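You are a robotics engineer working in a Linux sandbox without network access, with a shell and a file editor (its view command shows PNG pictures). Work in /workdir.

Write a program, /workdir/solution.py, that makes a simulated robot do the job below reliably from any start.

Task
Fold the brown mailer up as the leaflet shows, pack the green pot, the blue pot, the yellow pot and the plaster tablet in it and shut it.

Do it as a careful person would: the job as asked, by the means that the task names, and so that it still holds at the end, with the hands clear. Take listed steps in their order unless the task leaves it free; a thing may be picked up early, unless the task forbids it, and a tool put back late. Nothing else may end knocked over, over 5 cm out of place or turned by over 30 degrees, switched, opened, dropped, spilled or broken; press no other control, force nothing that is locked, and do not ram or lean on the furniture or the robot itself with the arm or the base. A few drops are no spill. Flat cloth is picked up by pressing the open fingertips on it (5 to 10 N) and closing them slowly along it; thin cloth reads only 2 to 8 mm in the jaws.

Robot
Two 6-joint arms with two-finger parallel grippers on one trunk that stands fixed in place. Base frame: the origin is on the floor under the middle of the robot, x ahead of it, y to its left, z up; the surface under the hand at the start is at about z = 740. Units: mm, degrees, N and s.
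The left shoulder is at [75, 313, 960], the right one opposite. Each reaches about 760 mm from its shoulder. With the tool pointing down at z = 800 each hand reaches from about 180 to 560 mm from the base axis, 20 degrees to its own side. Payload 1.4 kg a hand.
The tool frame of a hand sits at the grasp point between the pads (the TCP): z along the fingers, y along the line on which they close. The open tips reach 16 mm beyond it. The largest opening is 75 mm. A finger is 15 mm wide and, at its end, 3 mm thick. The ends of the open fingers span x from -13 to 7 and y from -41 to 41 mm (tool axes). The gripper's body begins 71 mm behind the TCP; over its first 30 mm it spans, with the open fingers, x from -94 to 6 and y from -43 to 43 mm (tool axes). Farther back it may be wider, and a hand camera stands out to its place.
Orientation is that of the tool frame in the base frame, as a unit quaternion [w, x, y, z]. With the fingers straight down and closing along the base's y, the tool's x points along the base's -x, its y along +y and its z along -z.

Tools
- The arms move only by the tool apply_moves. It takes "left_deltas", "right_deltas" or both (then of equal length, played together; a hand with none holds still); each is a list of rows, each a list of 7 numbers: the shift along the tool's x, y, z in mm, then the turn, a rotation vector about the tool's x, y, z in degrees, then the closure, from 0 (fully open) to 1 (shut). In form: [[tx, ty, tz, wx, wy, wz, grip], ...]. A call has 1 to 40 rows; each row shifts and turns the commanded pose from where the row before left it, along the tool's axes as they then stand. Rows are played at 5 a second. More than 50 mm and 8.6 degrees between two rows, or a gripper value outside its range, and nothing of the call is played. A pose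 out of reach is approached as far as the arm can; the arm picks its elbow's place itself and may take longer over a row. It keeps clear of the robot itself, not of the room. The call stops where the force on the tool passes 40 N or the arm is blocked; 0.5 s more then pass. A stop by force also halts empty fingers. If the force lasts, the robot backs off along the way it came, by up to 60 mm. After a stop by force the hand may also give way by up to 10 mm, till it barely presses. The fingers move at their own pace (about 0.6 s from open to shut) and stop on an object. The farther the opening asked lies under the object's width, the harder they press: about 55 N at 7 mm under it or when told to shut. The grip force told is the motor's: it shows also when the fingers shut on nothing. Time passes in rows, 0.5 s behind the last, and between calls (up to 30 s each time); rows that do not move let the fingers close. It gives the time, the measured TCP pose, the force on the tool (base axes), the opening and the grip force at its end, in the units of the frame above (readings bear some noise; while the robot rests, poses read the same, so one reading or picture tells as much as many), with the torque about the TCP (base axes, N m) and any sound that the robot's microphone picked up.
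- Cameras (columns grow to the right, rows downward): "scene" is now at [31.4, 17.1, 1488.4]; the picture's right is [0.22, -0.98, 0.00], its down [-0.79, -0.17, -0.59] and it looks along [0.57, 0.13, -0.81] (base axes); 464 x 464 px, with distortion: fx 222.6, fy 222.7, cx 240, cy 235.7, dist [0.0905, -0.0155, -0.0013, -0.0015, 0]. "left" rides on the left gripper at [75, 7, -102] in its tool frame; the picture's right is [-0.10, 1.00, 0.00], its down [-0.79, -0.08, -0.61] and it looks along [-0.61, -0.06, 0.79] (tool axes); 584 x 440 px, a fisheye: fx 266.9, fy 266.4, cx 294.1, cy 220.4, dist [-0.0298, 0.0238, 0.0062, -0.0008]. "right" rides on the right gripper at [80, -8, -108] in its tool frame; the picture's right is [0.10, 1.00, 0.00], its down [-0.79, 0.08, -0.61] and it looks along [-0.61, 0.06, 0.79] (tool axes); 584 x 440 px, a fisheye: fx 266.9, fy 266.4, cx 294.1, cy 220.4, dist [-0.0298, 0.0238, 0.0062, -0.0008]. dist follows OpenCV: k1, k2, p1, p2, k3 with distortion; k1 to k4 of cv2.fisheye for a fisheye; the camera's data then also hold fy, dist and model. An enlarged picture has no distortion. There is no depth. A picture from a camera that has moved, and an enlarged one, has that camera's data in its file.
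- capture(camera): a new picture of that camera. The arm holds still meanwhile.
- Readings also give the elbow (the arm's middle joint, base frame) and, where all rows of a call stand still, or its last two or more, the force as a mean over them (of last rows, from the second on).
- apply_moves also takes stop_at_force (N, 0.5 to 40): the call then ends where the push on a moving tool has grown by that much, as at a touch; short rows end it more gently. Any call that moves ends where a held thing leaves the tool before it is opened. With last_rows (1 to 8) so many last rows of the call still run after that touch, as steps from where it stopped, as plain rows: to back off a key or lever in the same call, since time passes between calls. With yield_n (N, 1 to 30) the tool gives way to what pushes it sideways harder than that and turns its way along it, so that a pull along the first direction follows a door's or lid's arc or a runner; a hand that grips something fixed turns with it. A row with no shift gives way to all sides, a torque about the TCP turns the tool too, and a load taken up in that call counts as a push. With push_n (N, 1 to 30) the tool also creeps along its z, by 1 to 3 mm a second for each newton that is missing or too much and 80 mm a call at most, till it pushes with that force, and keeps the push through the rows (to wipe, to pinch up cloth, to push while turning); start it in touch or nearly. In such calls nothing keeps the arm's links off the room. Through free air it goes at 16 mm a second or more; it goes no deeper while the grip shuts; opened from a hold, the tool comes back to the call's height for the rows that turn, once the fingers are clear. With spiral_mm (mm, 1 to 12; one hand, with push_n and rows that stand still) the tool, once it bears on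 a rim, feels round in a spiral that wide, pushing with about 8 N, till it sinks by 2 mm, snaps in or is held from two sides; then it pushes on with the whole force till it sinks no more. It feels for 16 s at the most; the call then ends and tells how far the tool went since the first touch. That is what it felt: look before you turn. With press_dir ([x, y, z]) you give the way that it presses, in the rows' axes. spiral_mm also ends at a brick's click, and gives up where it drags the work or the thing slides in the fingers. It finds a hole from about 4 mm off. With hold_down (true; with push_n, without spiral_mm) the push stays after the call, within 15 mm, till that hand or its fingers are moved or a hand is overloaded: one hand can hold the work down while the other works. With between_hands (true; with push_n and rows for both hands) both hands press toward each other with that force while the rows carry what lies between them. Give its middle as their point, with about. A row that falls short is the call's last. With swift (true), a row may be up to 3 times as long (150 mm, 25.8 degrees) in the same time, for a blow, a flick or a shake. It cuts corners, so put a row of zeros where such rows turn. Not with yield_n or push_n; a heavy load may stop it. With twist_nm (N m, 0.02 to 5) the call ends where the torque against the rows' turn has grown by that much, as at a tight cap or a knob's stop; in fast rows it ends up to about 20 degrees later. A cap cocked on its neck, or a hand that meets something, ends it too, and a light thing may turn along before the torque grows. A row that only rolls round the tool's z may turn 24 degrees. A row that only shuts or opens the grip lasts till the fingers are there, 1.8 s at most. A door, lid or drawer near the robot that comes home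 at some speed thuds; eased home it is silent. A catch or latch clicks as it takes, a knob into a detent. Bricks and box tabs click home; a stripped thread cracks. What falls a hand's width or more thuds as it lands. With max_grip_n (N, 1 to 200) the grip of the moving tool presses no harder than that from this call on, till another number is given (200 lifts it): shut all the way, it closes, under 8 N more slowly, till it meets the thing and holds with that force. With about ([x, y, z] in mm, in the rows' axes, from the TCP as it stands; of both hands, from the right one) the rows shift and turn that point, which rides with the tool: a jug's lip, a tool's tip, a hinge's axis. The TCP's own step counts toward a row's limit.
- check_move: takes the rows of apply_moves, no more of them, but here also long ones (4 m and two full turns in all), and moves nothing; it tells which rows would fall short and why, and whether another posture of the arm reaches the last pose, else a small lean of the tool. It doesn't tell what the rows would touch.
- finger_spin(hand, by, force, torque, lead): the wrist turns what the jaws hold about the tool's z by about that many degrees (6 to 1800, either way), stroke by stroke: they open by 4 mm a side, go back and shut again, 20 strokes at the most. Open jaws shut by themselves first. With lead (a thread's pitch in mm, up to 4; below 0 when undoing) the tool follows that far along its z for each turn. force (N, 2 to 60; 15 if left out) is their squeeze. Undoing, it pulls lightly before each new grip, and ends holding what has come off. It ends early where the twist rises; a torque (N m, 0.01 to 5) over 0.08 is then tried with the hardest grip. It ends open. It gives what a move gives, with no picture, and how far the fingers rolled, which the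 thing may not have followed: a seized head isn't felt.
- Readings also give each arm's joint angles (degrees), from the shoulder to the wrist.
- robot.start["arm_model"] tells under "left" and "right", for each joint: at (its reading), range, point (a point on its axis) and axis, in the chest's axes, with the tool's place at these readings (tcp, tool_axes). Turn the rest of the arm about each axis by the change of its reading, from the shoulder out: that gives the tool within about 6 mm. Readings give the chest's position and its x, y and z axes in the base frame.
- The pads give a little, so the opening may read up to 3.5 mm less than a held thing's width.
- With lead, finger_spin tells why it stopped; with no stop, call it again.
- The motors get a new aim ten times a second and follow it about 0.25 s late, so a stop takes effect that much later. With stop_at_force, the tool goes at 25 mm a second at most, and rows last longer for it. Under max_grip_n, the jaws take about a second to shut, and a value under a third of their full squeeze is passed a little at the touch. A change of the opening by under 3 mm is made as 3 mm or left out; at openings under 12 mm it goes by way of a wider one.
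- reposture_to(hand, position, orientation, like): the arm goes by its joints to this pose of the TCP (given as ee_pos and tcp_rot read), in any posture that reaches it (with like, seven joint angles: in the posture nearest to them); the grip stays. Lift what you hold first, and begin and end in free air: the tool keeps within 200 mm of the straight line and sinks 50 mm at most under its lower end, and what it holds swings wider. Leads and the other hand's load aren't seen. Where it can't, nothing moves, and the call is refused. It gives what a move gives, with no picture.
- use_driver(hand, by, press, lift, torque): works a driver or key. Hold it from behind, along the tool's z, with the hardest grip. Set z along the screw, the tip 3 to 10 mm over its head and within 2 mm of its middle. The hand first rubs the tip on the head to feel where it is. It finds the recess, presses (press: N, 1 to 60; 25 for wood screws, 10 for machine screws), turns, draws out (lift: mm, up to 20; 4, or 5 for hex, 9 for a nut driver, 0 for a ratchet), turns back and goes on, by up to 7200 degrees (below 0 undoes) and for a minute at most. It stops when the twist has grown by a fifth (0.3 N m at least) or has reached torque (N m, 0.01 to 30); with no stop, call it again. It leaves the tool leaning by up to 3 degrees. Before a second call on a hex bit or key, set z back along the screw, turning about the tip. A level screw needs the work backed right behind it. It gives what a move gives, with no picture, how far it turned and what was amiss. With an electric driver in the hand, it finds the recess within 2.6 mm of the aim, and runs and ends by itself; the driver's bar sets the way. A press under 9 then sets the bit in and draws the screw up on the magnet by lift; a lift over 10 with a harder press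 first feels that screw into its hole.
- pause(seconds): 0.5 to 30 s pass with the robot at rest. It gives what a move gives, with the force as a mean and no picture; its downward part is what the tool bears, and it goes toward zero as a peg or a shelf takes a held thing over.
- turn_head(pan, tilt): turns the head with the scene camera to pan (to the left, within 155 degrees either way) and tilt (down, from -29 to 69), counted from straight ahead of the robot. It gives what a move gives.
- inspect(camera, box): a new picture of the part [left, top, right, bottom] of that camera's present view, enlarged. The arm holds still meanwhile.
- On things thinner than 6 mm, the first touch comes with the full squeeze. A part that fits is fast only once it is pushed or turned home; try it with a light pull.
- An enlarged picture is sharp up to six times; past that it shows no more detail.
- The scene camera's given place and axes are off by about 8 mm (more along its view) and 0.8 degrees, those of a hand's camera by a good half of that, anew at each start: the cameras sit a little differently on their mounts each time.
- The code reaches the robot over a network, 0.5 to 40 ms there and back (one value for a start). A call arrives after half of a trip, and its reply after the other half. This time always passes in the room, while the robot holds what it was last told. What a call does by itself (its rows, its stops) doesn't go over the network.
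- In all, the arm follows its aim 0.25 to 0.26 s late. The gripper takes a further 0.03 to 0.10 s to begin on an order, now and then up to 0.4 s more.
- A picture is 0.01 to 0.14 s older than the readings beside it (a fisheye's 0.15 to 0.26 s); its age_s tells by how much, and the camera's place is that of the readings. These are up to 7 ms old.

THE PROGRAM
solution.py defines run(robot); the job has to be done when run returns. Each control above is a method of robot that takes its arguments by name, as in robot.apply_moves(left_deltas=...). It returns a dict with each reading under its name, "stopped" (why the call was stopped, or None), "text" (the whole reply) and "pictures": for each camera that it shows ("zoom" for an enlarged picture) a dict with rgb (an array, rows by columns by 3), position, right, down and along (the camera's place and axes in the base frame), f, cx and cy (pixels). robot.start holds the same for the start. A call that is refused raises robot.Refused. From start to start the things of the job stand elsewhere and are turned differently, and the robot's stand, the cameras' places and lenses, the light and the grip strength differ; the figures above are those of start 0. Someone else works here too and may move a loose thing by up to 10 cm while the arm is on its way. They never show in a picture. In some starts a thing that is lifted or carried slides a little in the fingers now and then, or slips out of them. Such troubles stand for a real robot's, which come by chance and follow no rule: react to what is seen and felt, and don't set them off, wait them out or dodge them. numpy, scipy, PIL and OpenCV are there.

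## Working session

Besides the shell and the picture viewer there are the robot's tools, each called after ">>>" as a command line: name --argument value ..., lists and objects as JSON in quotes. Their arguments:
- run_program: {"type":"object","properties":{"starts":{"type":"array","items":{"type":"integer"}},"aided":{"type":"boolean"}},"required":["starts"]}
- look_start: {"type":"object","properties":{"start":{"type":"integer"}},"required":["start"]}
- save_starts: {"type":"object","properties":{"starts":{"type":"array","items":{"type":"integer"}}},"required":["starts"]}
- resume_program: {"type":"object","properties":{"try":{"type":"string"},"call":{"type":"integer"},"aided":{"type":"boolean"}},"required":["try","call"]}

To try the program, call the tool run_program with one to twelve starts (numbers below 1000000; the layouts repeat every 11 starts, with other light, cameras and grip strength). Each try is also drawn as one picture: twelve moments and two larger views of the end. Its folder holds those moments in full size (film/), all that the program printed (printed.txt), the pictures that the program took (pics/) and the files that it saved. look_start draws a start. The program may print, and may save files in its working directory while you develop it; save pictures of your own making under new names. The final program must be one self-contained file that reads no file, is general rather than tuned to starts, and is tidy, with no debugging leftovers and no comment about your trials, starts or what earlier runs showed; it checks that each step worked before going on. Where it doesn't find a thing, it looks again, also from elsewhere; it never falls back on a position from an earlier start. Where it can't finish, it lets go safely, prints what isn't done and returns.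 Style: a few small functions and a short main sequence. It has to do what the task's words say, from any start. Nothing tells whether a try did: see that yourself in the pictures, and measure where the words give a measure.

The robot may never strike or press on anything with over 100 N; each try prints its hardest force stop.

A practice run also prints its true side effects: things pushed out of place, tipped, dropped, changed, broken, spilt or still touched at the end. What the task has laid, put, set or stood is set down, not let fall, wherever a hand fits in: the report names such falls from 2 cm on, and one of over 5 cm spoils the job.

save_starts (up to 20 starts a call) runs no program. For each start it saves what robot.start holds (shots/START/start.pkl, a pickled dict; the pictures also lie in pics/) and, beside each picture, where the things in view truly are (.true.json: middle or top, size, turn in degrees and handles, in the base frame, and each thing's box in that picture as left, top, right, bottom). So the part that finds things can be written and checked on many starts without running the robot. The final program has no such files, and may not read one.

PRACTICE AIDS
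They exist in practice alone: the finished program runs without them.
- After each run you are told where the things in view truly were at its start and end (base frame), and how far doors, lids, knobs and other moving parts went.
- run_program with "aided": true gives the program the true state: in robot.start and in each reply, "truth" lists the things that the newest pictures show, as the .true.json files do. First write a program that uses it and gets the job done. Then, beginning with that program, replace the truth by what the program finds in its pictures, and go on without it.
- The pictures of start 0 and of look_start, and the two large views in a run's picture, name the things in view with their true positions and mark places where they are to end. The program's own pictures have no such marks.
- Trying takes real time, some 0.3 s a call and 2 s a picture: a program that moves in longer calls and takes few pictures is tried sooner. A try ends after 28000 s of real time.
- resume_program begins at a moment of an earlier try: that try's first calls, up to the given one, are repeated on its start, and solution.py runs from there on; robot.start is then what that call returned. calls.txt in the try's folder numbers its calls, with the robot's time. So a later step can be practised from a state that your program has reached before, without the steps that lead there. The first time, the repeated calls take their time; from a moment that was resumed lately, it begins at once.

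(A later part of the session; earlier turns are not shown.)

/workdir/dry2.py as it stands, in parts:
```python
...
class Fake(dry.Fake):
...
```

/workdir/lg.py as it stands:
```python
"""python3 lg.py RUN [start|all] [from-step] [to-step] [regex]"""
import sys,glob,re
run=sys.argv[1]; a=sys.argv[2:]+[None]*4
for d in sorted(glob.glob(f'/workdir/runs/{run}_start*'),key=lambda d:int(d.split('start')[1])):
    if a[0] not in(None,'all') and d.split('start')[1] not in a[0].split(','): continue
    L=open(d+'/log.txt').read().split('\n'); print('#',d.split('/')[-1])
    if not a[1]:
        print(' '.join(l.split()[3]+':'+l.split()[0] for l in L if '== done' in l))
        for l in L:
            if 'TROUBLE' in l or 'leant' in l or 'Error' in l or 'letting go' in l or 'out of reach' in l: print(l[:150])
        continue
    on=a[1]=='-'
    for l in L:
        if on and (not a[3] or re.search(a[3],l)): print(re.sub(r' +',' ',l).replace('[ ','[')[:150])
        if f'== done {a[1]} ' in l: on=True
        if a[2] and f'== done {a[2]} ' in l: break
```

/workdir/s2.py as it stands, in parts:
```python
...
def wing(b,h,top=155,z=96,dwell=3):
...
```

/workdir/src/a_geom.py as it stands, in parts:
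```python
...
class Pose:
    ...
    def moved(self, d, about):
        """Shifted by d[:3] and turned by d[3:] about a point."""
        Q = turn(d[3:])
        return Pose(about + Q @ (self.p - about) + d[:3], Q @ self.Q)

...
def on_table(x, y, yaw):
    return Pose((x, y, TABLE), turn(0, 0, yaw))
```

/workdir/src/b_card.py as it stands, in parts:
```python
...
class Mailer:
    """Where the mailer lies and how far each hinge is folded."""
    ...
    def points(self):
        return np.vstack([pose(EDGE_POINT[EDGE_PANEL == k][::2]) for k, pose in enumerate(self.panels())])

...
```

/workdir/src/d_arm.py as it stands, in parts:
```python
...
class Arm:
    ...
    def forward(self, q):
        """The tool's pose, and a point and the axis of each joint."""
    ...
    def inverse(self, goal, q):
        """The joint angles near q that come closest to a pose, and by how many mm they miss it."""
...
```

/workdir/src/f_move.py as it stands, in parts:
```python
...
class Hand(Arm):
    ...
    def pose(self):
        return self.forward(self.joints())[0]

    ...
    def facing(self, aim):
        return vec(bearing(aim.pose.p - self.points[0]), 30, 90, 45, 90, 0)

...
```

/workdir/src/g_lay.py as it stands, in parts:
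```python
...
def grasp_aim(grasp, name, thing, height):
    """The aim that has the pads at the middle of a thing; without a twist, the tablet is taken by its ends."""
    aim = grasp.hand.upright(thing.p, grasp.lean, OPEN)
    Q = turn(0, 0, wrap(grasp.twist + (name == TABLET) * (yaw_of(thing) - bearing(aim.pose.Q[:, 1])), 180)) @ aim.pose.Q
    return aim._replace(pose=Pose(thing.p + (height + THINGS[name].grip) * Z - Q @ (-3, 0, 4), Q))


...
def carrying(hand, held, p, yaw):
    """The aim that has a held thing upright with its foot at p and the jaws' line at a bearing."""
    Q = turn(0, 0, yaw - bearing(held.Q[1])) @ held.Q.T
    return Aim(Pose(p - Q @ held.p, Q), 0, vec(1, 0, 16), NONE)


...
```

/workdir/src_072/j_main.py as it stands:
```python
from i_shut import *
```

```bash
cd /workdir && python3 lg.py 075 7 rollR straight | cut -c1-125 | sed -n 19,40p; python3 lg.py 075 3,7,9 clear walls | cut -c1-120 | grep -v -e withdraw -e PRINT
```

```text
249@468 look roll_left r q0.77 [440 -38 -92] err [-0. -2. -0.4] F87 B89 Lfe95? Lbe96? Lout90? Ltop9? Rfe93/89 Rbe91 Rout89 Rt
250@473 . roll_left 266 r [99 -12 13] off [-1 -2 -1] w8.5 F 4 
251@477 . roll_left 268 l [260 -12 60] off [-2 -3 -2] w0.0 F 4 
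254@477 look roll_left l q0.43* [444 -19 -95] err [5.6 12.6 -3.4] F85 B89 Lfe95? Lbe91? Lout86/48 Ltop5/52 Rfe93/90 Rbe91 Rou
255@478 . roll_left 275 r [120 -9 3] off [0 -2 2] w8.5 F 4 Lout48
256@481 . roll_left 276 l [190 -12 30] off [0 -4 -3] w0.0 F 2 
257@483 . roll_left 277 r [119 -9 6] off [2 -4 -3] w8.5 F 9 
258@487 . roll_side 240 l [96 -12 78] off [0 -2 -1] w61.8 F 3 
259@490 . roll_side 241 l [86 -12 13] off [-23 15 35] w28.0 F 16 Lfe116 Lout80 Ltop-0 Lin119
260@493 . roll_side 242 l [98 -12 13] off [-24 16 33] w26.0 F 14 Lfe119 Lout84 Ltop-2 Lin122
261@495 . roll_side 245 l [99 -12 13] off [-28 14 31] w26.5 F 21 Lout85 Ltop2 Lin118
262@497 . roll_side 245 l [99 -12 13] off [-28 15 33] w27.8 F 23 Ltop8 Lin114
263@498 . roll_side 245 l [99 -12 13] off [-17 2 -6] w19.5 F 11 Lfe90 Lout90 Ltop60 Lin119
264@500 . roll_side 246 l [99 -12 13] off [-18 1 -2] w9.5 F 11 F91
264@500 TROUBLE rollL the left tab did not click
265@500 PRINT ('rolling the left wall over: the left tab did not click',)
266@502 . withdraw 140 l [82 -45 123] off [-1 -1 -1] w33.5 F 2 Ltop27 Lin70 Rtop83 Rin98
267@506 . withdraw 141 l [402 -195 197] off [0 -2 -1] w75.0 F 4 
269@509 . withdraw 140 r [132 -47 114] off [1 -1 2] w32.5 F 4 
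270@513 . withdraw 141 r [394 -119 195] off [0 0 4] w74.5 F 5 
272@513 look attempt - q0.95 [439 -41 -93] err [-0.9 -1.3 0. ] F88? B89? Lfe96? Lbe90? Lout70? Ltop30/27 Lin20? Rfe96/89 Rbe9

# 075_start3
75@126 look raise_walls - q0.95 [543 138 94] err [-0.3 -0. -0. ] 
76@126 look lay_square - q0.96 [543 138 94] err [-0.3 -0. -0. ] 
77@129 . slide 252 l [-161 -65 55] off [3 -1 0] w0.0 F 6 
78@133 . slide 252 r [-161 65 55] off [4 3 -1] w0.0 F 2 
79@135 . slide 253 l [-161 -65 -3] off [3 1 7] w0.0 F 7 
79@135 . slide 253 r [-161 65 -3] off [6 2 6] w0.0 F 4 
80@136 . skim 245 l [-146 -50 1] off [-4 -8 4] w0.0 F 8 
80@136 . skim 245 r [-147 51 0] off [-8 17 3] w0.0 F 7 
81@137 . skim 245 l [-131 -44 2] off [-2 -7 5] w0.0 F 3 
81@137 . skim 245 r [-162 57 -1] off [5 4 5] w0.0 F 4 
82@138 . skim 245 l [-100 -31 4] off [0 -6 4] w0.0 F 2 
82@138 . skim 245 r [-193 70 0] off [11 -4 2] w0.0 F 6 
83@140 . skim 245 l [-69 -19 5] off [1 -5 3] w0.0 F 3 
83@140 . skim 245 r [-224 82 -1] off [5 -3 2] w0.0 F 10 
84@141 . skim 245 l [-62 8 4] off [1 -6 3] w0.0 F 6 
84@141 . skim 245 r [-239 81 -3] off [7 -4 4] w0.0 F 7 
85@142 . skim 245 l [-75 51 4] off [2 -7 2] w0.0 F 9 
85@142 . skim 245 r [-234 65 -3] off [2 11 4] w0.0 F 3 
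86@144 . skim 245 l [-83 96 2] off [3 -8 3] w0.0 F 6 
86@144 . skim 245 r [-224 50 -2] off [-6 26 3] w0.0 F 6 
87@145 . skim 245 l [-83 128 1] off [3 -12 3] w0.0 F 5 
87@145 . skim 245 r [-210 25 -3] off [-19 50 4] w0.0 F 10 
88@146 . skim 245 l [-76 146 1] off [2 -12 3] w0.0 F 6 
88@146 . skim 245 r [-192 -10 -3] off [-36 84 3] w0.0 F 18 
89@148 . skim 245 l [-62 163 1] off [-3 -12 4] w0.0 F 4 
89@148 . skim 245 r [-171 -42 -4] off [-66 134 7] w0.0 F 3 
89@148 TROUBLE walls stopped in row 4 (right hand): the force on the tool passed its limit at 40 N (the reading
97@162 look attempt - q0.94 [493 126 103] err [-0.2 0.4 -0. ] 
98@162 look raise_walls - q0.94 [493 126 103] err [-0.2 0.5 -0. ] 
99@162 look lay_square - q0.94 [493 126 103] err [-0.1 0.5 -0. ] 
100@167 . slide 252 l [-161 -65 55] off [1 2 0] w0.0 F 3 
101@170 . slide 252 r [-161 65 55] off [6 1 2] w0.0 F 2 
102@172 . slide 253 l [-161 -65 -3] off [1 1 6] w0.0 F 5 
102@172 . slide 253 r [-161 65 -3] off [5 1 5] w0.0 F 5 
103@173 . skim 245 l [-147 -51 0] off [-5 -7 4] w0.0 F 8 
103@173 . skim 245 r [-146 50 -1] off [-7 16 4] w0.0 F 6 
104@175 . skim 245 l [-120 -51 1] off [-5 -1 2] w0.0 F 9 
104@175 . skim 245 r [-173 50 -1] off [-1 8 4] w0.0 F 8 
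105@176 . skim 245 l [-94 -51 1] off [-6 -4 3] w0.0 F 5 
105@176 . skim 245 r [-199 50 -2] off [-1 4 3] w0.0 F 9 
106@177 . skim 245 l [-68 -52 1] off [-4 -6 4] w0.0 F 2 
106@177 . skim 245 r [-225 49 -2] off [0 4 5] w0.0 F 5 
107@178 . skim 245 l [-85 -12 2] off [-1 -1 2] w0.0 F 8 
107@178 . skim 245 r [-221 35 -1] off [-2 5 6] w0.0 F 3 
108@180 . skim 245 l [-98 30 0] off [2 -11 3] w0.0 F 7 
108@180 . skim 245 r [-212 21 0] off [0 1 5] w0.0 F 2 
109@181 . skim 245 l [-104 74 0] off [2 -10 2] w0.0 F 6 
109@181 . skim 245 r [-199 9 2] off [0 3 4] w0.0 F 7 
110@182 . skim 245 l [-99 88 -1] off [1 -12 3] w0.0 F 5 
110@182 . skim 245 r [-188 -30 3] off [1 0 4] w0.0 F 6 
111@184 . skim 245 l [-88 102 -1] off [0 -8 3] w0.0 F 4 
111@184 . skim 245 r [-173 -66 3] off [2 -5 7] w0.0 F 12 
112@185 . skim 245 l [-71 114 -1] off [-4 -8 3] w0.0 F 4 
112@185 . skim 245 r [-155 -98 6] off [2 -2 4] w0.0 F 3 
113@186 . slide 257 l [-161 -65 55] off [-1 0 1] w0.0 F 4 
113@186 . slide 257 r [-161 65 55] off [1 -1 -2] w0.0 F 5 
115@186 look lay_square - q0.96* [462 34 140] err [0. 0.4 -0.4] 
116@188 . slide 252 l [-161 -65 55] off [-2 1 0] w0.0 F 4 
117@191 . slide 252 r [-106 204 55] off [3 -2 0] w0.0 F 3 
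118@193 . slide 253 l [-161 -65 -3] off [-2 0 5] w0.0 F 7 
118@193 . slide 253 r [-106 204 -3] off [3 0 3] w0.0 F 5 
119@194 . skim 245 l [-147 -51 -1] off [-12 -7 3] w0.0 F 9 
119@194 . skim 245 r [-89 191 -3] off [0 2 4] w0.0 F 4 
120@195 . skim 245 l [-156 -60 0] off [-3 0 3] w0.0 F 2 
120@195 . skim 245 r [-80 181 -2] off [-6 9 3] w0.0 F 7 
121@196 . skim 245 l [-165 -70 1] off [1 1 2] w0.0 F 7 
121@196 . skim 245 r [-70 171 -2] off [-9 13 3] w0.0 F 7 
122@197 . skim 245 l [-174 -80 2] off [3 0 2] w0.0 F 5 
122@197 . skim 245 r [-61 162 -2] off [-9 12 3] w0.0 F 8 
123@198 . skim 245 l [-179 -55 1] off [2 -12 2] w0.0 F 6 
123@198 . skim 245 r [-105 127 -2] off [8 24 2] w0.0 F 11 
124@200 . skim 245 l [-175 -28 1] off [-10 -7 2] w0.0 F 4 
124@200 . skim 245 r [-143 85 -2] off [11 28 4] w0.0 F 13 
125@201 . skim 245 l [-162 1 1] off [-34 -8 2] w0.0 F 9 
125@201 . skim 245 r [-174 39 -2] off [38 72 2] w0.0 F 14 
126@203 . slide 257 l [-161 -65 55] off [2 0 0] w0.0 F 3 
126@203 . slide 257 r [-106 204 55] off [2 -2 -4] w0.0 F 4 
127@203 look lay_square - q0.97 [462 75 169] err [-0.2 0.7 -0.5] 
128@206 . slide 252 l [161 -65 55] off [0 1 3] w0.0 F 8 
129@209 . slide 252 r [106 204 55] off [1 -4 1] w0.0 F 2 
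130@211 . slide 253 l [161 -65 -3] off [0 2 8] w0.0 F 7 
130@211 . slide 253 r [106 204 -3] off [3 -1 5] w0.0 F 5 
131@212 . skim 245 l [147 -50 2] off [9 -4 5] w0.0 F 10 
131@212 . skim 245 r [89 191 -1] off [16 10 3] w0.0 F 8 
132@213 . skim 245 l [156 -56 4] off [2 -1 3] w0.0 F 10 
132@213 . skim 245 r [80 186 0] off [19 13 2] w0.0 F 9 
133@214 . skim 245 l [165 -61 3] off [4 0 6] w0.0 F 4 
133@214 . skim 245 r [71 181 -1] off [14 9 2] w0.0 F 10 
134@214 . skim 245 l [174 -66 6] off [1 1 5] w0.0 F 13 
134@214 . skim 245 r [62 176 -1] off [14 7 3] w0.0 F 9 
135@216 . skim 245 l [142 -99 7] off [6 3 3] w0.0 F 12 
135@216 . skim 245 r [24 194 -1] off [9 0 2] w0.0 F 2 
136@217 . skim 245 l [102 -125 7] off [5 5 2] w0.0 F 14 
136@217 . skim 245 r [-17 202 -2] off [10 -1 3] w0.0 F 9 
137@219 . skim 245 l [57 -139 6] off [1 2 3] w0.0 F 10 
137@219 . skim 245 r [-58 198 -3] off [3 -2 3] w0.0 F 9 
138@220 . skim 245 l [13 -140 6] off [2 1 1] w0.0 F 8 
138@220 . skim 245 r [-100 186 -3] off [24 6 4] w0.0 F 9 
139@222 . skim 245 l [-30 -130 5] off [0 1 -1] w0.0 F 8 
139@222 . skim 245 r [-137 163 -3] off [55 27 3] w0.0 F 13 
140@223 . skim 245 l [-70 -108 2] off [10 -1 2] w0.0 F 7 
140@223 . skim 245 r [-167 132 -4] off [86 54 2] w0.0 F 22 
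141@224 . slide 257 l [161 -65 55] off [-2 0 -1] w0.0 F 3 
141@224 . slide 257 r [106 204 55] off [1 -7 -10] w0.0 F 4 
143@224 look lay_square - q0.96* [511 103 -148] err [0.3 0.9 -0.1] 
144@227 . slide 252 l [161 -65 55] off [-1 1 -1] w0.0 F 6 
145@230 . slide 252 r [161 65 55] off [-2 -3 3] w0.0 F 4 
146@232 . slide 253 l [161 -65 -3] off [0 1 7] w0.0 F 4 
146@232 . slide 253 r [161 65 -3] off [0 -4 6] w0.0 F 6 
147@233 . skim 245 l [147 -51 1] off [9 -7 4] w0.0 F 11 
147@233 . skim 245 r [147 51 0] off [13 6 3] w0.0 F 14 
148@234 . skim 245 l [125 -54 1] off [11 2 5] w0.0 F 2 
148@234 . skim 245 r [168 47 1] off [-7 7 3] w0.0 F 12 
149@235 . skim 245 l [104 -57 2] off [7 3 5] w0.0 F 9 
149@235 . skim 245 r [189 44 2] off [-12 4 2] w0.0 F 6 
150@236 . skim 245 l [83 -61 4] off [2 1 3] w0.0 F 4 
150@236 . skim 245 r [210 40 2] off [-13 3 2] w0.0 F 5 
151@237 . skim 245 l [52 -93 4] off [0 3 2] w0.0 F 12 
151@237 . skim 245 r [205 81 2] off [0 -1 1] w0.0 F 4 
152@238 . skim 245 l [12 -116 3] off [4 4 2] w0.0 F 7 
152@238 . skim 245 r [190 119 1] off [4 -6 1] w0.0 F 10 
153@240 . skim 245 l [-33 -128 2] off [2 2 1] w0.0 F 10 
153@240 . skim 245 r [167 151 1] off [8 -8 2] w0.0 F 11 
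154@241 . slide 257 l [161 -65 55] off [0 -2 0] w0.0 F 3 
154@241 . slide 257 r [161 65 55] off [-2 -3 -2] w0.0 F 3 
156@241 look lay_square - q0.96* [473 92 -144] err [-0.5 0.8 -0.2] 
157@244 . slide 252 l [161 -65 55] off [0 0 -2] w0.0 F 3 
158@246 . slide 252 r [161 65 55] off [-1 -3 -1] w0.0 F 2 
159@248 . slide 253 l [161 -65 -3] off [0 0 6] w0.0 F 5 
159@248 . slide 253 r [161 65 -3] off [-1 -3 5] w0.0 F 5 
160@249 . skim 245 l [146 -50 0] off [8 -6 4] w0.0 F 7 
160@249 . skim 245 r [147 51 -1] off [7 4 4] w0.0 F 12 
161@250 . skim 245 l [108 -81 1] off [11 1 4] w0.0 F 11 
161@250 . skim 245 r [152 88 0] off [5 -8 3] w0.0 F 5 
162@252 . skim 245 l [63 -104 2] off [11 2 2] w0.0 F 3 
162@252 . skim 245 r [149 122 1] off [7 -1 1] w0.0 F 11 
163@253 . skim 245 l [13 -118 1] off [10 0 3] w0.0 F 7 
163@253 . skim 245 r [139 153 -1] off [6 -1 2] w0.0 F 7 
164@255 . slide 257 l [161 -65 55] off [-1 0 -1] w0.0 F 3 
164@255 . slide 257 r [161 65 55] off [-1 -1 -2] w0.0 F 2 
165@255 look lay_square - q0.97 [434 44 -105] err [-0.9 0.2 -0.2] 
166@256 . lift_front 107 r [42 88 70] off [0 0 -3] w0.0 F 2 
167@259 . lift_front 108 r [42 88 3] off [1 -2 -4] w0.0 F 23 
168@264 . get_under 81 l [42 -116 45] off [0 -1 -1] w63.6 F 4 
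170@264 look get_under l q0.94 [434 43 -105] err [-1.4 -0.8 -0.5] 
171@266 . get_under 83 l [42 -111 -1] off [1 -1 4] w63.3 F 8 
172@268 . get_under 85 l [42 -100 3] off [0 0 1] w63.9 F 11 
173@272 . get_under 89 l [42 -100 13] off [2 2 0] w63.9 F 5 B3
174@274 . get_under 89 l [42 -100 16] off [0 41 19] w63.6 F 3 B-0
175@275 . get_under 93 l [42 -100 41] off [2 3 1] w63.6 F 4 
176@278 . get_under 81 l [42 -116 45] off [-1 1 0] w63.6 F 3 
178@278 look get_under l q0.89 [434 43 -105] err [-1.7 -1. 0.1] 
179@280 . get_under 83 l [42 -111 -1] off [1 1 3] w63.3 F 7 
180@282 . get_under 85 l [42 -100 2] off [2 1 1] w64.2 F 11 
181@286 . get_under 89 l [42 -99 13] off [6 4 0] w63.9 F 4 B4
182@289 . get_under 89 l [42 -99 15] off [5 -1 -3] w63.6 F 1 B-0
182@289 TROUBLE walls stopped in row 9 (left hand): the arm was blocked (hand on something outside); the command
190@307 look attempt - q0.97 [439 48 -107] err [-0.7 0.9 -0.5] 

# 075_start7
49@86 look raise_walls - q0.95 [471 65 136] err [-0.2 0.1 -0. ] 
50@86 look lay_square - q0.95 [471 64 136] err [-0.3 -0. -0. ] 
51@88 . slide 252 l [-161 -65 55] off [-1 2 -1] w0.0 F 2 
52@91 . slide 252 r [-106 204 55] off [4 2 -3] w0.0 F 5 
53@93 . slide 253 l [-161 -65 -3] off [-1 2 5] w0.0 F 7 
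53@93 . slide 253 r [-106 204 -3] off [3 0 3] w0.0 F 4 
54@94 . skim 245 l [-146 -51 -1] off [-8 -4 4] w0.0 F 5 
54@94 . skim 245 r [-89 191 -3] off [-8 8 3] w0.0 F 8 
55@95 . skim 245 l [-140 -42 -1] off [-10 -7 3] w0.0 F 7 
55@95 . skim 245 r [-95 199 -3] off [-4 1 4] w0.0 F 4 
56@96 . skim 245 l [-127 -26 -1] off [-15 -11 3] w0.0 F 9 
56@96 . skim 245 r [-108 216 -2] off [-1 -6 3] w0.0 F 6 
57@97 . skim 245 l [-114 -10 -1] off [-18 -14 4] w0.0 F 11 
57@97 . skim 245 r [-121 232 -3] off [0 -10 4] w0.0 F 4 
58@98 . skim 245 l [-110 6 -1] off [-12 -11 4] w0.0 F 6 
58@98 . skim 245 r [-146 226 -2] off [6 6 3] w0.0 F 8 
59@99 . skim 245 l [-109 22 -1] off [-9 -16 4] w0.0 F 6 
59@99 . skim 245 r [-182 193 -3] off [17 22 4] w0.0 F 11 
60@101 . skim 245 l [-103 40 -1] off [-10 -13 3] w0.0 F 7 
60@101 . skim 245 r [-213 157 -3] off [2 6 4] w0.0 F 11 
61@102 . skim 245 l [-98 65 -1] off [-9 -7 4] w0.0 F 6 
61@102 . skim 245 r [-234 124 -3] off [-2 3 6] w0.0 F 7 
62@103 . skim 245 l [-94 96 -1] off [-6 -9 4] w0.0 F 6 
62@103 . skim 245 r [-243 96 0] off [-3 -1 6] w0.0 F 5 
63@104 . slide 257 l [-161 -65 55] off [0 -2 -1] w0.0 F 4 
63@104 . slide 257 r [-106 204 55] off [3 -2 -6] w0.0 F 3 
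64@104 look lay_square - q0.98 [487 13 179] err [-0.2 -0.3 -0.7] 
65@107 . slide 252 l [161 -65 55] off [4 2 4] w0.0 F 4 
66@110 . slide 252 r [106 204 55] off [2 0 1] w0.0 F 4 
67@112 . slide 253 l [161 -65 -3] off [4 1 10] w0.0 F 3 
67@112 . slide 253 r [106 204 -3] off [2 -2 4] w0.0 F 5 
68@113 . skim 245 l [147 -51 4] off [10 -4 6] w0.0 F 9 
68@113 . skim 245 r [89 191 -2] off [18 10 3] w0.0 F 9 
69@114 . skim 245 l [146 -51 6] off [7 -3 3] w0.0 F 8 
69@114 . skim 245 r [90 190 -1] off [10 5 3] w0.0 F 6 
70@115 . skim 245 l [145 -52 6] off [8 -3 3] w0.0 F 7 
70@115 . skim 245 r [90 190 -1] off [8 5 2] w0.0 F 4 
71@115 . skim 245 l [145 -52 6] off [8 -2 4] w0.0 F 9 
71@115 . skim 245 r [91 189 -1] off [8 5 2] w0.0 F 7 
72@117 . skim 245 l [115 -83 6] off [8 4 4] w0.0 F 1 
72@117 . skim 245 r [59 206 -2] off [11 -1 3] w0.0 F 10 
73@118 . skim 245 l [79 -107 7] off [5 3 3] w0.0 F 5 
73@118 . skim 245 r [25 214 -2] off [9 -2 3] w0.0 F 8 
74@119 . skim 245 l [38 -123 6] off [3 4 3] w0.0 F 2 
74@119 . skim 245 r [-9 213 -1] off [11 -1 3] w0.0 F 12 
75@121 . skim 245 l [1 -128 7] off [3 4 4] w0.0 F 4 
75@121 . skim 245 r [-49 206 -1] off [32 3 3] w0.0 F 15 
76@122 . skim 245 l [-36 -123 8] off [2 0 -3] w0.0 F 13 
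76@122 . skim 245 r [-86 191 -1] off [67 15 3] w0.0 F 11 
77@123 . skim 245 l [-72 -110 2] off [12 1 2] w0.0 F 2 
77@123 . skim 245 r [-118 169 -2] off [93 34 3] w0.0 F 23 
78@125 . slide 257 l [161 -65 55] off [-1 -1 -1] w0.0 F 4 
78@125 . slide 257 r [106 204 55] off [-3 -2 -7] w0.0 F 6 
80@125 look lay_square - q0.97* [507 37 -143] err [0.6 -0.7 -0.5] 
81@127 . slide 252 l [161 -65 55] off [2 2 -2] w0.0 F 6 
82@130 . slide 252 r [161 65 55] off [1 -2 2] w0.0 F 3 
83@132 . slide 253 l [161 -65 -3] off [1 2 8] w0.0 F 5 
83@132 . slide 253 r [161 65 -3] off [0 -2 6] w0.0 F 7 
84@133 . skim 245 l [147 -51 2] off [6 -5 4] w0.0 F 6 
84@133 . skim 245 r [147 51 0] off [11 5 3] w0.0 F 12 
85@135 . skim 245 l [97 -82 2] off [6 4 6] w0.0 F 2 
85@135 . skim 245 r [164 84 1] off [-3 -12 2] w0.0 F 3 
86@136 . skim 245 l [42 -107 5] off [1 3 2] w0.0 F 13 
86@136 . skim 245 r [174 116 2] off [-4 -12 1] w0.0 F 4 
87@138 . skim 245 l [-19 -124 3] off [4 5 2] w0.0 F 10 
87@138 . skim 245 r [176 143 2] off [-1 -4 1] w0.0 F 6 
88@140 . slide 257 l [161 -65 55] off [0 -1 -1] w0.0 F 3 
88@140 . slide 257 r [161 65 55] off [-3 -2 0] w0.0 F 2 
90@140 look lay_square - q0.97* [474 26 -130] err [0.2 -0.6 -0.2] 
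91@142 . slide 252 l [161 -65 55] off [0 -1 -1] w0.0 F 4 
92@144 . slide 252 r [161 65 55] off [0 -3 -1] w0.0 F 2 
93@146 . slide 253 l [161 -65 -3] off [1 0 6] w0.0 F 4 
93@146 . slide 253 r [161 65 -3] off [0 -4 5] w0.0 F 5 
94@147 . skim 245 l [146 -50 0] off [9 -10 4] w0.0 F 3 
94@147 . skim 245 r [147 51 -1] off [9 4 4] w0.0 F 8 
95@148 . skim 245 l [113 -73 0] off [7 -3 5] w0.0 F 9 
95@148 . skim 245 r [159 75 0] off [8 -2 3] w0.0 F 2 
96@149 . skim 245 l [77 -92 2] off [11 5 4] w0.0 F 12 
96@149 . skim 245 r [168 98 1] off [6 -2 1] w0.0 F 9 
97@151 . skim 245 l [37 -108 3] off [5 11 4] w0.0 F 11 
97@151 . skim 245 r [173 120 0] off [3 -10 2] w0.0 F 6 
98@152 . slide 257 l [161 -65 55] off [1 -2 2] w0.0 F 4 
98@152 . slide 257 r [161 65 55] off [-4 -1 -3] w0.0 F 4 
99@152 look lay_square - q0.98 [431 -10 -106] err [-0.7 -0.4 0.1] 
100@154 . lift_front 107 r [42 88 70] off [0 -1 2] w0.0 F 8 
101@157 . lift_front 108 r [42 88 3] off [1 -1 -1] w0.0 F 24 
102@161 . get_under 81 l [42 -116 45] off [-3 -1 -1] w64.0 F 3 
104@161 look get_under l q0.92 [432 -12 -106] err [-0.2 -2.4 -0.2] 
105@163 . get_under 83 l [42 -111 -1] off [-2 -3 4] w64.0 F 8 
106@166 . get_under 85 l [42 -100 3] off [-1 1 1] w64.5 F 11 
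107@169 . get_under 89 l [42 -99 14] off [-1 2 -3] w64.5 F 8 B2
108@172 . get_under 89 l [42 -99 16] off [-4 54 28] w64.0 F 4 B-0
109@173 . get_under 93 l [42 -99 41] off [2 3 -1] w64.0 F 7 
110@175 . get_under 81 l [42 -116 45] off [-2 0 -3] w64.0 F 2 
112@175 look get_under l q0.92 [432 -11 -106] err [-0.6 -1.8 -0.4] 
113@177 . get_under 83 l [42 -111 -1] off [-2 -2 4] w64.0 F 10 
114@180 . get_under 85 l [42 -100 3] off [0 1 2] w64.5 F 15 
115@184 . get_under 89 l [42 -99 13] off [4 5 -2] w64.5 F 4 B3
116@186 . get_under 89 l [42 -99 16] off [4 -3 -4] w64.0 F 1 B-0
116@186 TROUBLE walls stopped in row 9 (left hand): the arm was blocked (hand on something outside); the command
124@203 look attempt - q0.98 [435 -7 -108] err [-0.9 -0.2 -0.8] 
125@203 look raise_walls - q0.97 [435 -8 -108] err [-0.9 -0.3 -0.7] 
126@203 look lay_square - q0.97 [435 -7 -108] err [-1.1 -0.2 -0.7] 
127@207 . lift_front 107 r [42 88 70] off [-6 0 -1] w0.0 F 2 
128@210 . lift_front 108 r [42 88 3] off [1 -4 -3] w0.0 F 23 
129@217 . get_under 81 l [42 -116 45] off [1 -1 -2] w64.0 F 3 
131@217 look get_under l q0.95 [436 -8 -108] err [0.4 -1.1 -0.9] 
132@219 . get_under 83 l [42 -111 -1] off [-1 -2 3] w63.8 F 9 
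133@221 . get_under 85 l [42 -100 2] off [-1 0 2] w64.5 F 4 
134@225 . get_under 89 l [42 -99 12] off [0 2 -1] w64.5 F 7 B3
135@227 . get_under 89 l [42 -99 15] off [-1 4 -1] w64.5 F 2 B6
136@230 . get_under 89 l [42 -97 30] off [-1 9 4] w64.2 F 4 F4 B13
137@231 . lift_front 111 r [42 88 3] off [-3 -7 1] w0.0 F 17 
138@234 . lift_front 112 l [42 -28 91] off [0 -15 -8] w30.8 F 14 B40
139@235 . lift_front 114 l [42 -27 92] off [-2 -4 2] w2.5 F 5 F8 B44
140@238 . lift_front 116 r [220 88 120] off [2 0 -1] w0.0 F 8 B32
141@243 . lift_front 117 r [417 -21 201] off [1 -1 0] w75.0 F 4 
142@249 . crease_back 137 l [32 -48 116] off [-3 3 11] w2.8 F 9 F12 B88
143@252 . crease_back 138 l [110 -28 61] off [7 7 5] w2.5 F 11 F4 B139 lid14 Lbe-3
145@264 . crease_back 142 l [-21 -82 38] off [-14 19 14] w2.5 F 5 F72 B72 lid1 Lbe-0
146@266 . crease_back 144 l [-22 -85 20] off [-7 9 10] w2.5 F 15 F82
147@266 look crease_back - q0.97 [411 -47 -90] err [0.6 -1. -0.2] F81 B75
148@268 == done walls 13:16:23
# 075_start9
62@110 look raise_walls - q0.97 [364 144 -71] err [-0.1 -0. -0. ] 
63@110 look lay_square - q0.97 [364 144 -71] err [-0.2 -0. -0. ] 
64@113 . slide 252 l [161 65 55] off [0 1 -1] w0.0 F 3 
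65@117 . slide 252 r [161 -65 55] off [-4 -3 -3] w0.0 F 4 
66@119 . slide 253 l [161 65 -3] off [1 0 3] w0.0 F 8 
66@119 . slide 253 r [161 -65 -3] off [-3 -2 4] w0.0 F 6 
67@120 . skim 245 l [147 51 -3] off [10 12 4] w0.0 F 6 
67@120 . skim 245 r [146 -50 -2] off [9 -15 3] w0.0 F 13 
68@121 . skim 245 l [99 75 -1] off [16 7 3] w0.0 F 8 
68@121 . skim 245 r [171 -77 -3] off [-2 6 4] w0.0 F 6 
69@123 . skim 245 l [47 98 -1] off [15 8 3] w0.0 F 9 
69@123 . skim 245 r [192 -100 -3] off [-3 10 4] w0.0 F 8 
70@124 . skim 245 l [-10 119 -1] off [13 10 3] w0.0 F 11 
70@124 . skim 245 r [210 -118 -3] off [-3 9 3] w0.0 F 5 
71@126 . slide 257 l [161 65 55] off [3 -3 -2] w0.0 F 2 
71@126 . slide 257 r [161 -65 55] off [1 1 -2] w0.0 F 3 
72@126 look lay_square - q0.99 [406 51 -100] err [0.8 0.6 0.4] 
73@130 . lift_front 107 r [42 88 70] off [3 2 2] w0.0 F 2 
74@132 . lift_front 108 r [42 88 3] off [4 -1 -1] w0.0 F 26 
75@135 . get_under 81 l [42 -116 45] off [2 0 -2] w64.3 F 2 
77@135 look get_under l q0.90 [406 49 -100] err [0.8 -1.5 0.3] 
78@138 . get_under 83 l [42 -111 -1] off [6 -6 4] w64.3 F 11 
79@140 . get_under 85 l [42 -100 3] off [6 1 2] w64.8 F 7 
80@144 . get_under 89 l [42 -99 14] off [7 1 -1] w64.8 F 7 B3
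81@146 . get_under 89 l [42 -99 16] off [-5 51 22] w64.3 F 5 B-0
82@147 . get_under 93 l [42 -99 41] off [2 2 -1] w64.3 F 2 
83@149 . get_under 81 l [42 -116 45] off [1 -1 0] w64.3 F 3 
85@149 look get_under l q0.90 [406 49 -100] err [0.8 -1.5 0.3] 
86@151 . get_under 83 l [42 -111 -1] off [0 -3 4] w64.3 F 11 
87@154 . get_under 85 l [42 -100 3] off [-1 2 2] w64.8 F 13 
88@157 . get_under 89 l [42 -98 13] off [5 5 -1] w64.8 F 5 B3
89@160 . get_under 89 l [42 -98 16] off [4 -3 -4] w64.3 F 1 B-0
89@160 TROUBLE walls stopped in row 9 (left hand): the arm was blocked (hand on something outside); the command
97@177 look attempt - q0.98 [410 53 -102] err [0.4 -0.1 0.6] 
98@177 look raise_walls - q0.98 [410 53 -102] err [0.5 -0.1 0.6] 
99@177 look lay_square - q0.98 [410 53 -102] err [0.4 -0.1 0.6] 
100@182 . lift_front 107 r [42 88 70] off [-3 1 1] w0.0 F 8 
101@184 . lift_front 108 r [42 88 3] off [1 -1 -2] w0.0 F 23 
102@191 . get_under 81 l [42 -116 45] off [1 -1 -2] w63.9 F 4 
104@191 look get_under l q0.88 [410 51 -102] err [0.5 -2.4 0.5] 
105@193 . get_under 83 l [42 -111 -1] off [1 -1 3] w63.9 F 9 
106@195 . get_under 85 l [42 -100 2] off [1 1 2] w64.4 F 9 
107@199 . get_under 89 l [42 -99 13] off [2 2 0] w64.4 F 6 B3
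108@201 . get_under 89 l [42 -99 15] off [1 4 0] w64.4 F 5 B6
109@204 . get_under 89 l [42 -97 31] off [2 9 5] w64.3 F 7 F4 B13
110@205 . lift_front 111 r [42 88 3] off [-5 -3 2] w0.0 F 16 
111@208 . lift_front 112 l [42 -28 91] off [3 -18 -13] w30.6 F 11 B36
112@209 . lift_front 114 l [42 -27 92] off [2 -10 -8] w2.7 F 9 F16
113@212 . lift_front 116 r [220 88 120] off [0 -1 -2] w0.0 F 7 F11
114@217 . lift_front 117 r [465 -28 201] off [0 -1 0] w75.0 F 5 B30
115@223 . crease_back 137 l [53 -20 117] off [-5 7 12] w2.7 F 9 F17 B82
116@226 . crease_back 138 l [128 8 62] off [5 8 5] w2.7 F 11 F7 B139 lid12 Lbe-3
118@238 . crease_back 142 l [4 -60 39] off [-8 21 13] w2.7 F 5 F73 B72 lid1
119@240 . crease_back 144 l [4 -63 20] off [-3 9 9] w2.7 F 15 F82
120@240 look crease_back - q0.98 [414 30 -90] err [2.1 -0.1 0.4] F81 B74
121@242 == done walls 13:15:50
```

```bash
cd /workdir && for s in 5 10; do echo "# $s"; grep -B3 -m2 "out of reach" runs/075_start$s/log.txt | sed 's/  */ /g' | cut -c1-170; done; for r in runs/074_* runs/075_*; do echo -n "$(basename $r): "; grep "get_under 89\|get_under 9" $r/log.txt | grep -v look | sed 's/.*off//; s/w6[0-9.]* F [0-9]*//; s/  */ /g' | tr '\n' '|' | cut -c1-230; echo; done; python3 lg.py 075 3,10
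```

```text
# 5
77@126 look get_under l q0.88 [ 443 -28 -100] err [ 0.2 -1.2 -0.5] 
78@129 . get_under 83 l [ 42 -111 -1] off [-1 -1 3] w63.9 F 8 
79@130 . get_under 85 l [ 42 -100 2] off [-2 1 0] w64.4 F 10 
80@132 ! left hand out of reach, approached as far as the arm can row 7 (row 7: the arm would meet the other arm; short by 3.0 mm and 0.0 degrees)
80@132 . get_under 89 l [ 42 -99 13] off [ -1 1 -10] w64.6 F 6 
80@132 TROUBLE walls the arms were in each other's way
81@132 PRINT ("raising the front and back walls: the arms were in each other's way",)
82@135 ! left hand out of reach, approached as far as the arm can row 9 (row 9: the arm would meet the other arm; short by 15.0 mm and 0.0 degrees)
# 10
175@273 look lay_square - q0.98 [409 -32 -98] err [-0.7 0.1 0.5] 
176@276 . lift_front 107 r [42 88 70] off [-1 -2 -1] w0.0 F 2 
177@279 . lift_front 108 r [42 88 3] off [ 1 -2 -1] w0.0 F 26 
178@282 ! left hand out of reach, approached as far as the arm can row 12 (row 12: the arm would meet the other arm; short by 15.0 mm and 5.0 degrees)
178@282 . get_under 81 l [ 42 -116 45] off [ 5 30 40] w63.8 F 7 
178@282 TROUBLE walls the arms were in each other's way
179@282 PRINT ("raising the front and back walls: the arms were in each other's way",)
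180@282 ! left hand out of reach, approached as far as the arm can row 1 (row 1: the arm would meet the other arm; short by 2.0 mm and 6.0 degrees)
074_start0:  [-1 1 -1] B3| [-7 51 23] B-0| [1 1 0] | [2 4 0] B4| [1 7 0] B7| [ 1 14 8] F5 B15|

074_start10: 
074_start3: 
074_start4: 
074_start7: 
074_start8: 
074_start9: 
075_start0:  [-1 2 0] B3| [-6 51 24] B-0| [1 2 1] | [4 4 0] B4| [2 7 1] B7| [ 3 13 7] F5 B14|

075_start10: 
075_start3:  [2 2 0] B3| [ 0 41 19] B-0| [2 3 1] | [6 4 0] B4| [ 5 -1 -3] B-0|

075_start4:  [ 2 2 -3] B3| [ 3 58 28] B-0| [ 2 2 -1] | [ 7 6 -1] B3| [ 6 9 -1] B7| [ 6 16 7] F5 B14|

075_start5:  [ -1 1 -10] | [ 0 1 -6] B2| [-1 5 -2] B7| [0 9 2] F4 B13|

075_start7:  [-1 2 -3] B2| [-4 54 28] B-0| [ 2 3 -1] | [ 4 5 -2] B3| [ 4 -3 -4] B-0| [ 0 2 -1] B3| [-1 4 -1] B6| [-1 9 4] F4 B13|

075_start8:  [ 1 2 -1] B3| [-2 56 26] B-0| [1 1 0] | [4 5 0] B4| [3 7 0] B7| [ 4 15 8] F5 B15|

075_start9:  [ 7 1 -1] B3| [-5 51 22] B-0| [ 2 2 -1] | [ 5 5 -1] B3| [ 4 -3 -4] B-0| [2 2 0] B3| [1 4 0] B6| [2 9 5] F4 B13|

# 075_start3
survey:31@64 clear:74@126
89@148 TROUBLE walls stopped in row 4 (right hand): the force on the tool passed its limit at 40 N (the reading
182@289 TROUBLE walls stopped in row 9 (left hand): the arm was blocked (hand on something outside); the command
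# 075_start10
survey:31@66 clear:120@193
38@70 TROUBLE clear the blue pot is not where it was
152@238 TROUBLE walls stopped in row 4 (left hand): the force on the tool passed its limit at 40 N (the readings
178@282   ! left hand out of reach, approached as far as the arm can row 12 (row 12: the arm would meet the other arm; short by 15.0 mm and 5.0 degree
178@282 TROUBLE walls the arms were in each other's way
180@282   ! left hand out of reach, approached as far as the arm can row 1 (row 1: the arm would meet the other arm; short by 2.0 mm and 6.0 degrees)
180@282 PRINT ('while letting go:', Trouble("the arms were in each other's way"))
181@283   ! left hand out of reach, approached as far as the arm can row 1 (row 1: the arm would meet the other arm; short by 2.0 mm and 6.0 degrees)
181@283 PRINT ('while letting go:', Trouble("the arms were in each other's way"))
```

```bash
cd /workdir
grep -l "slipped\|left the tool" runs/07*/log.txt | while read f; do echo "# $f"; grep -B3 "TROUBLE.*\(slipped\|left the tool\)" $f | sed 's/  */ /g' | cut -c1-130; done | head -50; python3 lg.py 075 4 yellow straight2 | cut -c1-110 | grep -v withdraw | head -24; cat dry2.py; cat t19.py
```

```text
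# runs/074_start8/log.txt
39@75 . pick 128 r [264 164 5] off [ 2 -1 -2] w75.0 F 3 
40@77 . pick 129 r [264 164 5] off [ 3 -1 -3] w47.5 F 3 
41@80 . carry 148 r [348 220 42] off [-30 -20 0] w17.5 F 3 
41@80 TROUBLE clear stopped in row 10 (right hand): the held thing left the tool; the commanded pose is now th
# runs/074_start9/log.txt
39@72 . pick 128 r [ 334 -167 5] off [ 0 -2 -1] w75.0 F 3 
40@75 . pick 129 r [ 334 -167 5] off [ 1 -2 -2] w34.9 F 3 
41@76 . carry 148 r [ 420 -203 44] off [-41 17 -1] w15.5 F 2 
41@76 TROUBLE clear stopped in row 5 (right hand): the held thing left the tool; the commanded pose is now the
# runs/075_start7/log.txt
235@441 . roll_left 277 r [102 -14 13] off [ 2 -4 0] w9.0 F 9 Lout13 Ltop8 Lin7
236@445 . roll_side 240 l [ 96 -12 78] off [ 5 2 -3] w62.5 F 8 Lbe99 Lout91 Lin5
237@450 . roll_side 241 l [ 86 -12 13] off [-7 6 4] w24.0 F 2 Lfe89 Lbe89 Lout88 Ltop83 Lin79
237@450 TROUBLE rollL stopped in row 15 (left hand): the held thing left the tool; the commanded pose is now the
# 075_start4
290@556 . search 75 r [425 -171 197] off [-1 -1 -1] w74.6 F 2 
293@561 . pick 116 r [284 45 125] off [0 -2 0] w74.6 F 7 
295@562 . pick 125 r [283 43 50] off [1 1 0] w74.6 F 1 
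297@564 . pick 126 r [282 43 5] off [0 0 1] w74.6 F 2 
298@567 . pick 127 r [282 43 5] off [1 -2 -2] w31.5 F 2 
299@569 . carry 146 r [236 -35 45] off [2 -1 -2] w31.5 F 7 
300@572 . pack 33 r [-57 -16 73] off [1 1 -2] w31.5 F 16 
302@572 look pack r q0.80 [465 30 -90] err [1.7 1.7 0.2] F88 B89 Lfe95/89 Lbe90 Lout89 Ltop79/83 Lin94 Rfe86? 
303@575 . pack 36 r [-57 -6 6] off [3 0 5] w31.3 F 13 
304@578 . pack 38 r [-55 -6 86] off [4 -3 -5] w40.1 F 2 
304@578 . pack 39 r [-55 -6 86] off [4 -3 -5] w40.1 F 2 
304@578 TROUBLE tablet a place is out of reach
305@578 PRINT ('packing the plaster tablet: a place is out of reach',)
306@578 PRINT ('while letting go:', Trouble('a place is out of reach'))
306@578 PRINT ('while letting go:', Trouble('a place is out of reach'))
307@578 look attempt - q1.02 [464 28 -90] err [0.9 -0.1 0.3] F88 B89 lid45/-2 Lfe97/89 Lbe90 Lout90 Ltop82 Lin
307@578 . search 75 r [-56 -5 86] off [6 -3 -6] w40.1 F 8 
307@578 TROUBLE tablet a place is out of reach
308@578 PRINT ('packing the plaster tablet: a place is out of reach',)
309@580 PRINT ('while letting go:', Trouble('a place is out of reach'))
309@580 PRINT ('while letting go:', Trouble('a place is out of reach'))
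310@580 look attempt - q1.04 [464 28 -90] err [0.9 -0.1 0.3] F88 B89 lid45/-2 Lfe96/89 Lbe90 Lout89 Ltop83 Lin

"""Kinematic dry run of the new code: python3 dry2.py x y [dx dy dyaw] [steps]"""
import sys; sys.path.insert(0,'/workdir/src')
import dry,pickle,numpy as np
import j_main as J, f_move as F, g_lay as G, h_fold as H, i_shut as I, d_arm as D
from j_main import *
np.set_printoptions(precision=1,suppress=True,linewidth=200)
class Fake(dry.Fake):
    def reply(s,**k):
        r=super().reply(); r['stopped']=None; r['heard']='click'; return r
    def apply_moves(s,**k):
        import io,contextlib
        o=io.StringIO()
        with contextlib.redirect_stdout(o): r=super().apply_moves(**k)
        f=sys._getframe(2)
        while f.f_code.co_name in('go','travel','move','let_go','home'): f=f.f_back
        if o.getvalue(): print('  ','phys' if s.phys else 'cmd ',f.f_code.co_name,f.f_lineno,o.getvalue().split(' ',3)[3].strip())
        return r
def look(rig,hand=None,expect=None,doubt=None):
    rig.mailer=rig.mailer.folded(expect or {}); 
    for n in (doubt or {}):
        if 'wing' in n: rig.mailer.angles[n]=97
    return rig.mailer.angles
Rig.look=look; Rig.from_hand=lambda s,h:None
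Hand.joints=lambda s:getattr(s,'goal',vec(s.rig.reply[s.h+'_joint angles'])[JOINTS])
Hand.width=lambda s:max(s.aim.width,getattr(s,'holding',2.2)) if s.aim else 75
TH={}
def search(rig,names):
    for h in rig.hands.values(): h.home()
    return {n:TH[n] for n in names}
def find_thing(view,name,p,span):
    for h in RIG.hands.values(): h.holding=40 if name==TABLET else 36
    return 1,TH[name]
G.search=I.search=search; G.find_thing=find_thing
def run(x,y,d=(0,0,0),phys=False,only=None):
    global RIG
    f=Fake(0); f.phys=phys
    F.SPRING=D.SPRING*(1e9 if phys else 1); F.FRICTION=D.FRICTION*(0 if phys else 1)
    rig=RIG=Rig(f); rig.table=Table(x-125,y+370,None,None); flat,work=work_places(rig)
    rig.mailer=Mailer(flat@Pose((d[0],d[1],0),turn(0,0,d[2])))
    for k,n in enumerate(THINGS): TH[n]=on_table(430+60*(k%2),300 if k<2 else -250,-80)
    for h in rig.hands.values(): h.home()
    def jolt(r): r.mailer=Mailer(work@Pose((d[0],d[1],0),turn(0,0,d[2])),r.mailer.angles); [setattr(h,'holding',2.2) for h in r.hands.values()]
    steps=[('lift',lift_front),('back',lambda r:crease_back(r,50)),('earsR',lambda r:fold_ears(r,R)),('side',crease_side),('jolt',jolt),('earsL',lambda r:fold_ears(r,L)),('rollR',roll_right),('rollL',roll_left),('straight',straighten),
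           *[('pack',lambda r,n=n:pack(r,n)) for n in THINGS],('jolt',jolt),('wing',lambda r:fold_wing(r,R)),('shut',shut)]
    for name,g in steps:
        try: g(rig)
        except Trouble as e:
            import traceback; tb=traceback.extract_tb(sys.exc_info()[2]); print('  TROUBLE',name,e,[(t.name,t.lineno) for t in tb if t.name not in('run','<lambda>','move','solve','require','<listcomp>')])
            for h in rig.hands.values(): h.command=reading_pose(rig.reply,h.h)
        if only==name: break
    print('phys' if phys else 'cmd',x,y,d,'calls',f.n,'time',round(f.t))
if __name__=='__main__':
    a=[float(v) for v in sys.argv[1:6]]
    for phys in(False,True): run(a[0],a[1],a[2:] or (0,0,0),phys,sys.argv[6] if len(sys.argv)>6 else None)
from dry2 import *
f=Fake(0); rig=Rig(f)
TRAY={'front':88,'back':88,'lid':3,**{f'{h} {n}':a for h in(L,R) for n,a in(('outer',90),('top',82),('inner',98),('front ear',90),('back ear',90))}}
zs=np.arange(14,-50,-3.); T=np.interp(-zs,[-14,-8,0,10,20,30,40,50],[2.4,3.6,5.1,6.7,10.2,14.7,19,23]); B=np.interp(-zs,[-15,-8,0,10,20,30,40,48],[-4.6,-11.5,-18.4,-24.8,-31,-45,-70,-92])
def fp(w): return np.array([(x,s*(w/2+t*k),z) for z,t,b in zip(zs,T,B) for x,k in((6,1),(b,.6)) for s in(-1,1)])
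def ev(M,card,h,u,v,off,lean,grip,w):
    hand=rig.hands[h]; th=on_table(430,300*-SIGN[h],0); a=grasp_aim(Grasp(hand,lean,0),'green pot',th,grip); held=a.pose.inv()@th
    a=carrying(hand,held,M((u,v,2)),-90-(90+off)*SIGN[h]); q,m=hand.inverse(a.pose,hand.facing(a)); _,P,A=hand.forward(q)
    ax=A[4]*np.sign(A[4]@(P[4]-P[5])); d=card-P[4]; t=d@ax; r=np.linalg.norm(d-t[:,None]*ax,axis=1)
    g=np.hypot(np.maximum(0,np.maximum(-t-5,t-46)),np.maximum(0,r-29)); g=np.where(g>0,g,r-29)
    Fp=M.inv()(a.pose(fp(w))); low=Fp[Fp[:,2]<53]; Bd=M.inv()(a.pose(dry.BODY)); Bd=Bd[Bd[:,2]<192]
    return np.round([g.min(),93-np.abs(low[:,0]).max(),47.7+low[:,1].min(),46-max(Fp[:,1].max(),Bd[:,1].max()),-m])
for x,y in((400,25),(435,-45)):
 M=on_table(x,y,-90); card=Mailer(M,TRAY).points()
 for h,u,grip,w in((L,66,13,42),(L,27,13,42),(R,-13,13,42),(R,-62,9,38),(R,-62,9,54),(R,-21,9,54)):
    best=sorted(((min(e[:4].min(),99)+e[4]+.01*e[:4].sum(),lean,off,v,e.tolist()) for lean in(16,24,32) for off in(-10,0,10,20) for v in(-8,-4,0,4) for e in[ev(M,card,h,u,v,off,lean,grip,w)]),reverse=True)
    print(x,y,h,u,w,[b[1:] for b in best[:2]],'| 24,0,-4',ev(M,card,h,u,-4,0,24,grip,w)[:4])
```

```bash
cd /workdir && cp -r src src_075 && cat > t20.py <<'E'
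from dry2 import *
f=Fake(0); rig=Rig(f)
TRAY={'front':88,'back':88,'lid':3,**{f'{h} {n}':a for h in(L,R) for n,a in(('outer',90),('top',82),('inner',98),('front ear',90),('back ear',90))}}
zs=np.arange(14,-50,-3.); T=np.interp(-zs,[-14,-8,0,10,20,30,40,50],[2.4,3.6,5.1,6.7,10.2,14.7,19,23]); B=np.interp(-zs,[-15,-8,0,10,20,30,40,48],[-4.6,-11.5,-18.4,-24.8,-31,-45,-70,-92])
def fp(w): return np.array([(x,s*(w/2+t*k),z) for z,t,b in zip(zs,T,B) for x,k in((6,1),(b,.6)) for s in(-1,1)])
def ev(M,card,h,u,v,off,lean,grip,w,tilt,z=3):
    hand=rig.hands[h]; th=on_table(430,300*-SIGN[h],0); a=grasp_aim(Grasp(hand,lean,0),'green pot',th,grip-23); held=a.pose.inv()@th
    a=carrying(hand,held,M((u,v,z)),-90-(90+off)*SIGN[h]); a=a._replace(pose=a.pose.moved(np.r_[NONE,tilt*M.Q[:,0]],M((u,v,z))))
    q,m=hand.inverse(a.pose,hand.facing(a)); _,P,A=hand.forward(q)
    ax=A[4]*np.sign(A[4]@(P[4]-P[5])); d=card-P[4]; t=d@ax; r=np.linalg.norm(d-t[:,None]*ax,axis=1)
    g=np.hypot(np.maximum(0,np.maximum(-t-5,t-46)),np.maximum(0,r-29)); g=np.where(g>0,g,r-29)
    Fp=M.inv()(a.pose(fp(w))); low=Fp[Fp[:,2]<53]; Bd=M.inv()(a.pose(dry.BODY)); Bd=Bd[Bd[:,2]<192]
    return np.round([g.min(),93-np.abs(low[:,0]).max() if len(low) else 99,47.7+low[:,1].min() if len(low) else 99,46-max(Fp[:,1].max(),Bd[:,1].max()),-m,q[2]]).astype(int)
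print('motor,side,front,back,miss,elbow')
for x,y in((400,25),(440,-45),(445,25)):
 M=on_table(x,y,-90); card=Mailer(M,TRAY).points()
 for h,u,grip,w in((L,61,23,44),(L,24,23,44),(R,-28,23,44),(R,-60,20,56)):
    print(x,y,h,u,w,*[ev(M,card,h,u,v,off,19,grip,w,tilt) for v,off,tilt in((-6,4,0),(0,4,8),(0,0,8),(2,0,10))],ev(M,card,h,u,0,0,19,grip,w,8,80)[4:])
E
python3 t20.py
```

```text
motor,side,front,back,miss,elbow
400 25 left 61 44 [ 1 13  6  5  0 82] [19 12  1 13  0 91] [18 14  4 12  0 90] [22 14  2 12  0 92] [ 0 84]
400 25 left 24 44 [-5 50  6  5  0 91] [10 49  1 13  0 99] [ 8 51  4 12  0 99] [ 12  51   2  12   0 101] [ 0 93]
400 25 right -28 44 [-2 46  6  5  0 78] [14 45  1 13  0 86] [12 47  4 12  0 86] [16 47  2 12  0 88] [ 0 80]
400 25 right -60 56 [ 2 13 -1  3  0 68] [20 10 -7  7  0 77] [19 12 -5  5  0 76] [23 12 -7  6  0 78] [ 0 70]
440 -45 left 61 44 [ 3 13  6  5  0 40] [21 12  1 13  0 56] [20 14  4 12  0 55] [24 14  2 12  0 58] [ 0 45]
440 -45 left 24 44 [-3 50  6  5  0 58] [12 49  1 13  0 70] [10 51  4 12  0 69] [14 51  2 12  0 72] [ 0 62]
440 -45 right -28 44 [-7 46  6  5  0 83] [ 7 45  1 13  0 92] [ 5 47  4 12  0 91] [ 8 47  2 12  0 93] [ 0 85]
440 -45 right -60 56 [-5 13 -1  3  0 75] [12 10 -7  7  0 85] [10 12 -5  5  0 84] [14 12 -7  6  0 86] [ 0 78]
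445 25 left 61 44 [-1 13  6  5  0 67] [16 12  1 13  0 78] [14 14  4 12  0 77] [18 14  2 12  0 80] [ 0 71]
445 25 left 24 44 [-6 50  6  5  0 77] [ 7 49  1 13  0 87] [ 6 51  4 12  0 87] [ 9 51  2 12  0 89] [ 0 80]
445 25 right -28 44 [-4 46  6  5  0 62] [11 45  1 13  0 73] [ 9 47  4 12  0 73] [13 47  2 12  0 75] [ 0 66]
445 25 right -60 56 [-1 13 -1  3  0 49] [17 10 -7  7  0 63] [15 12 -5  5  0 62] [19 12 -7  6  0 64] [ 0 54]
```

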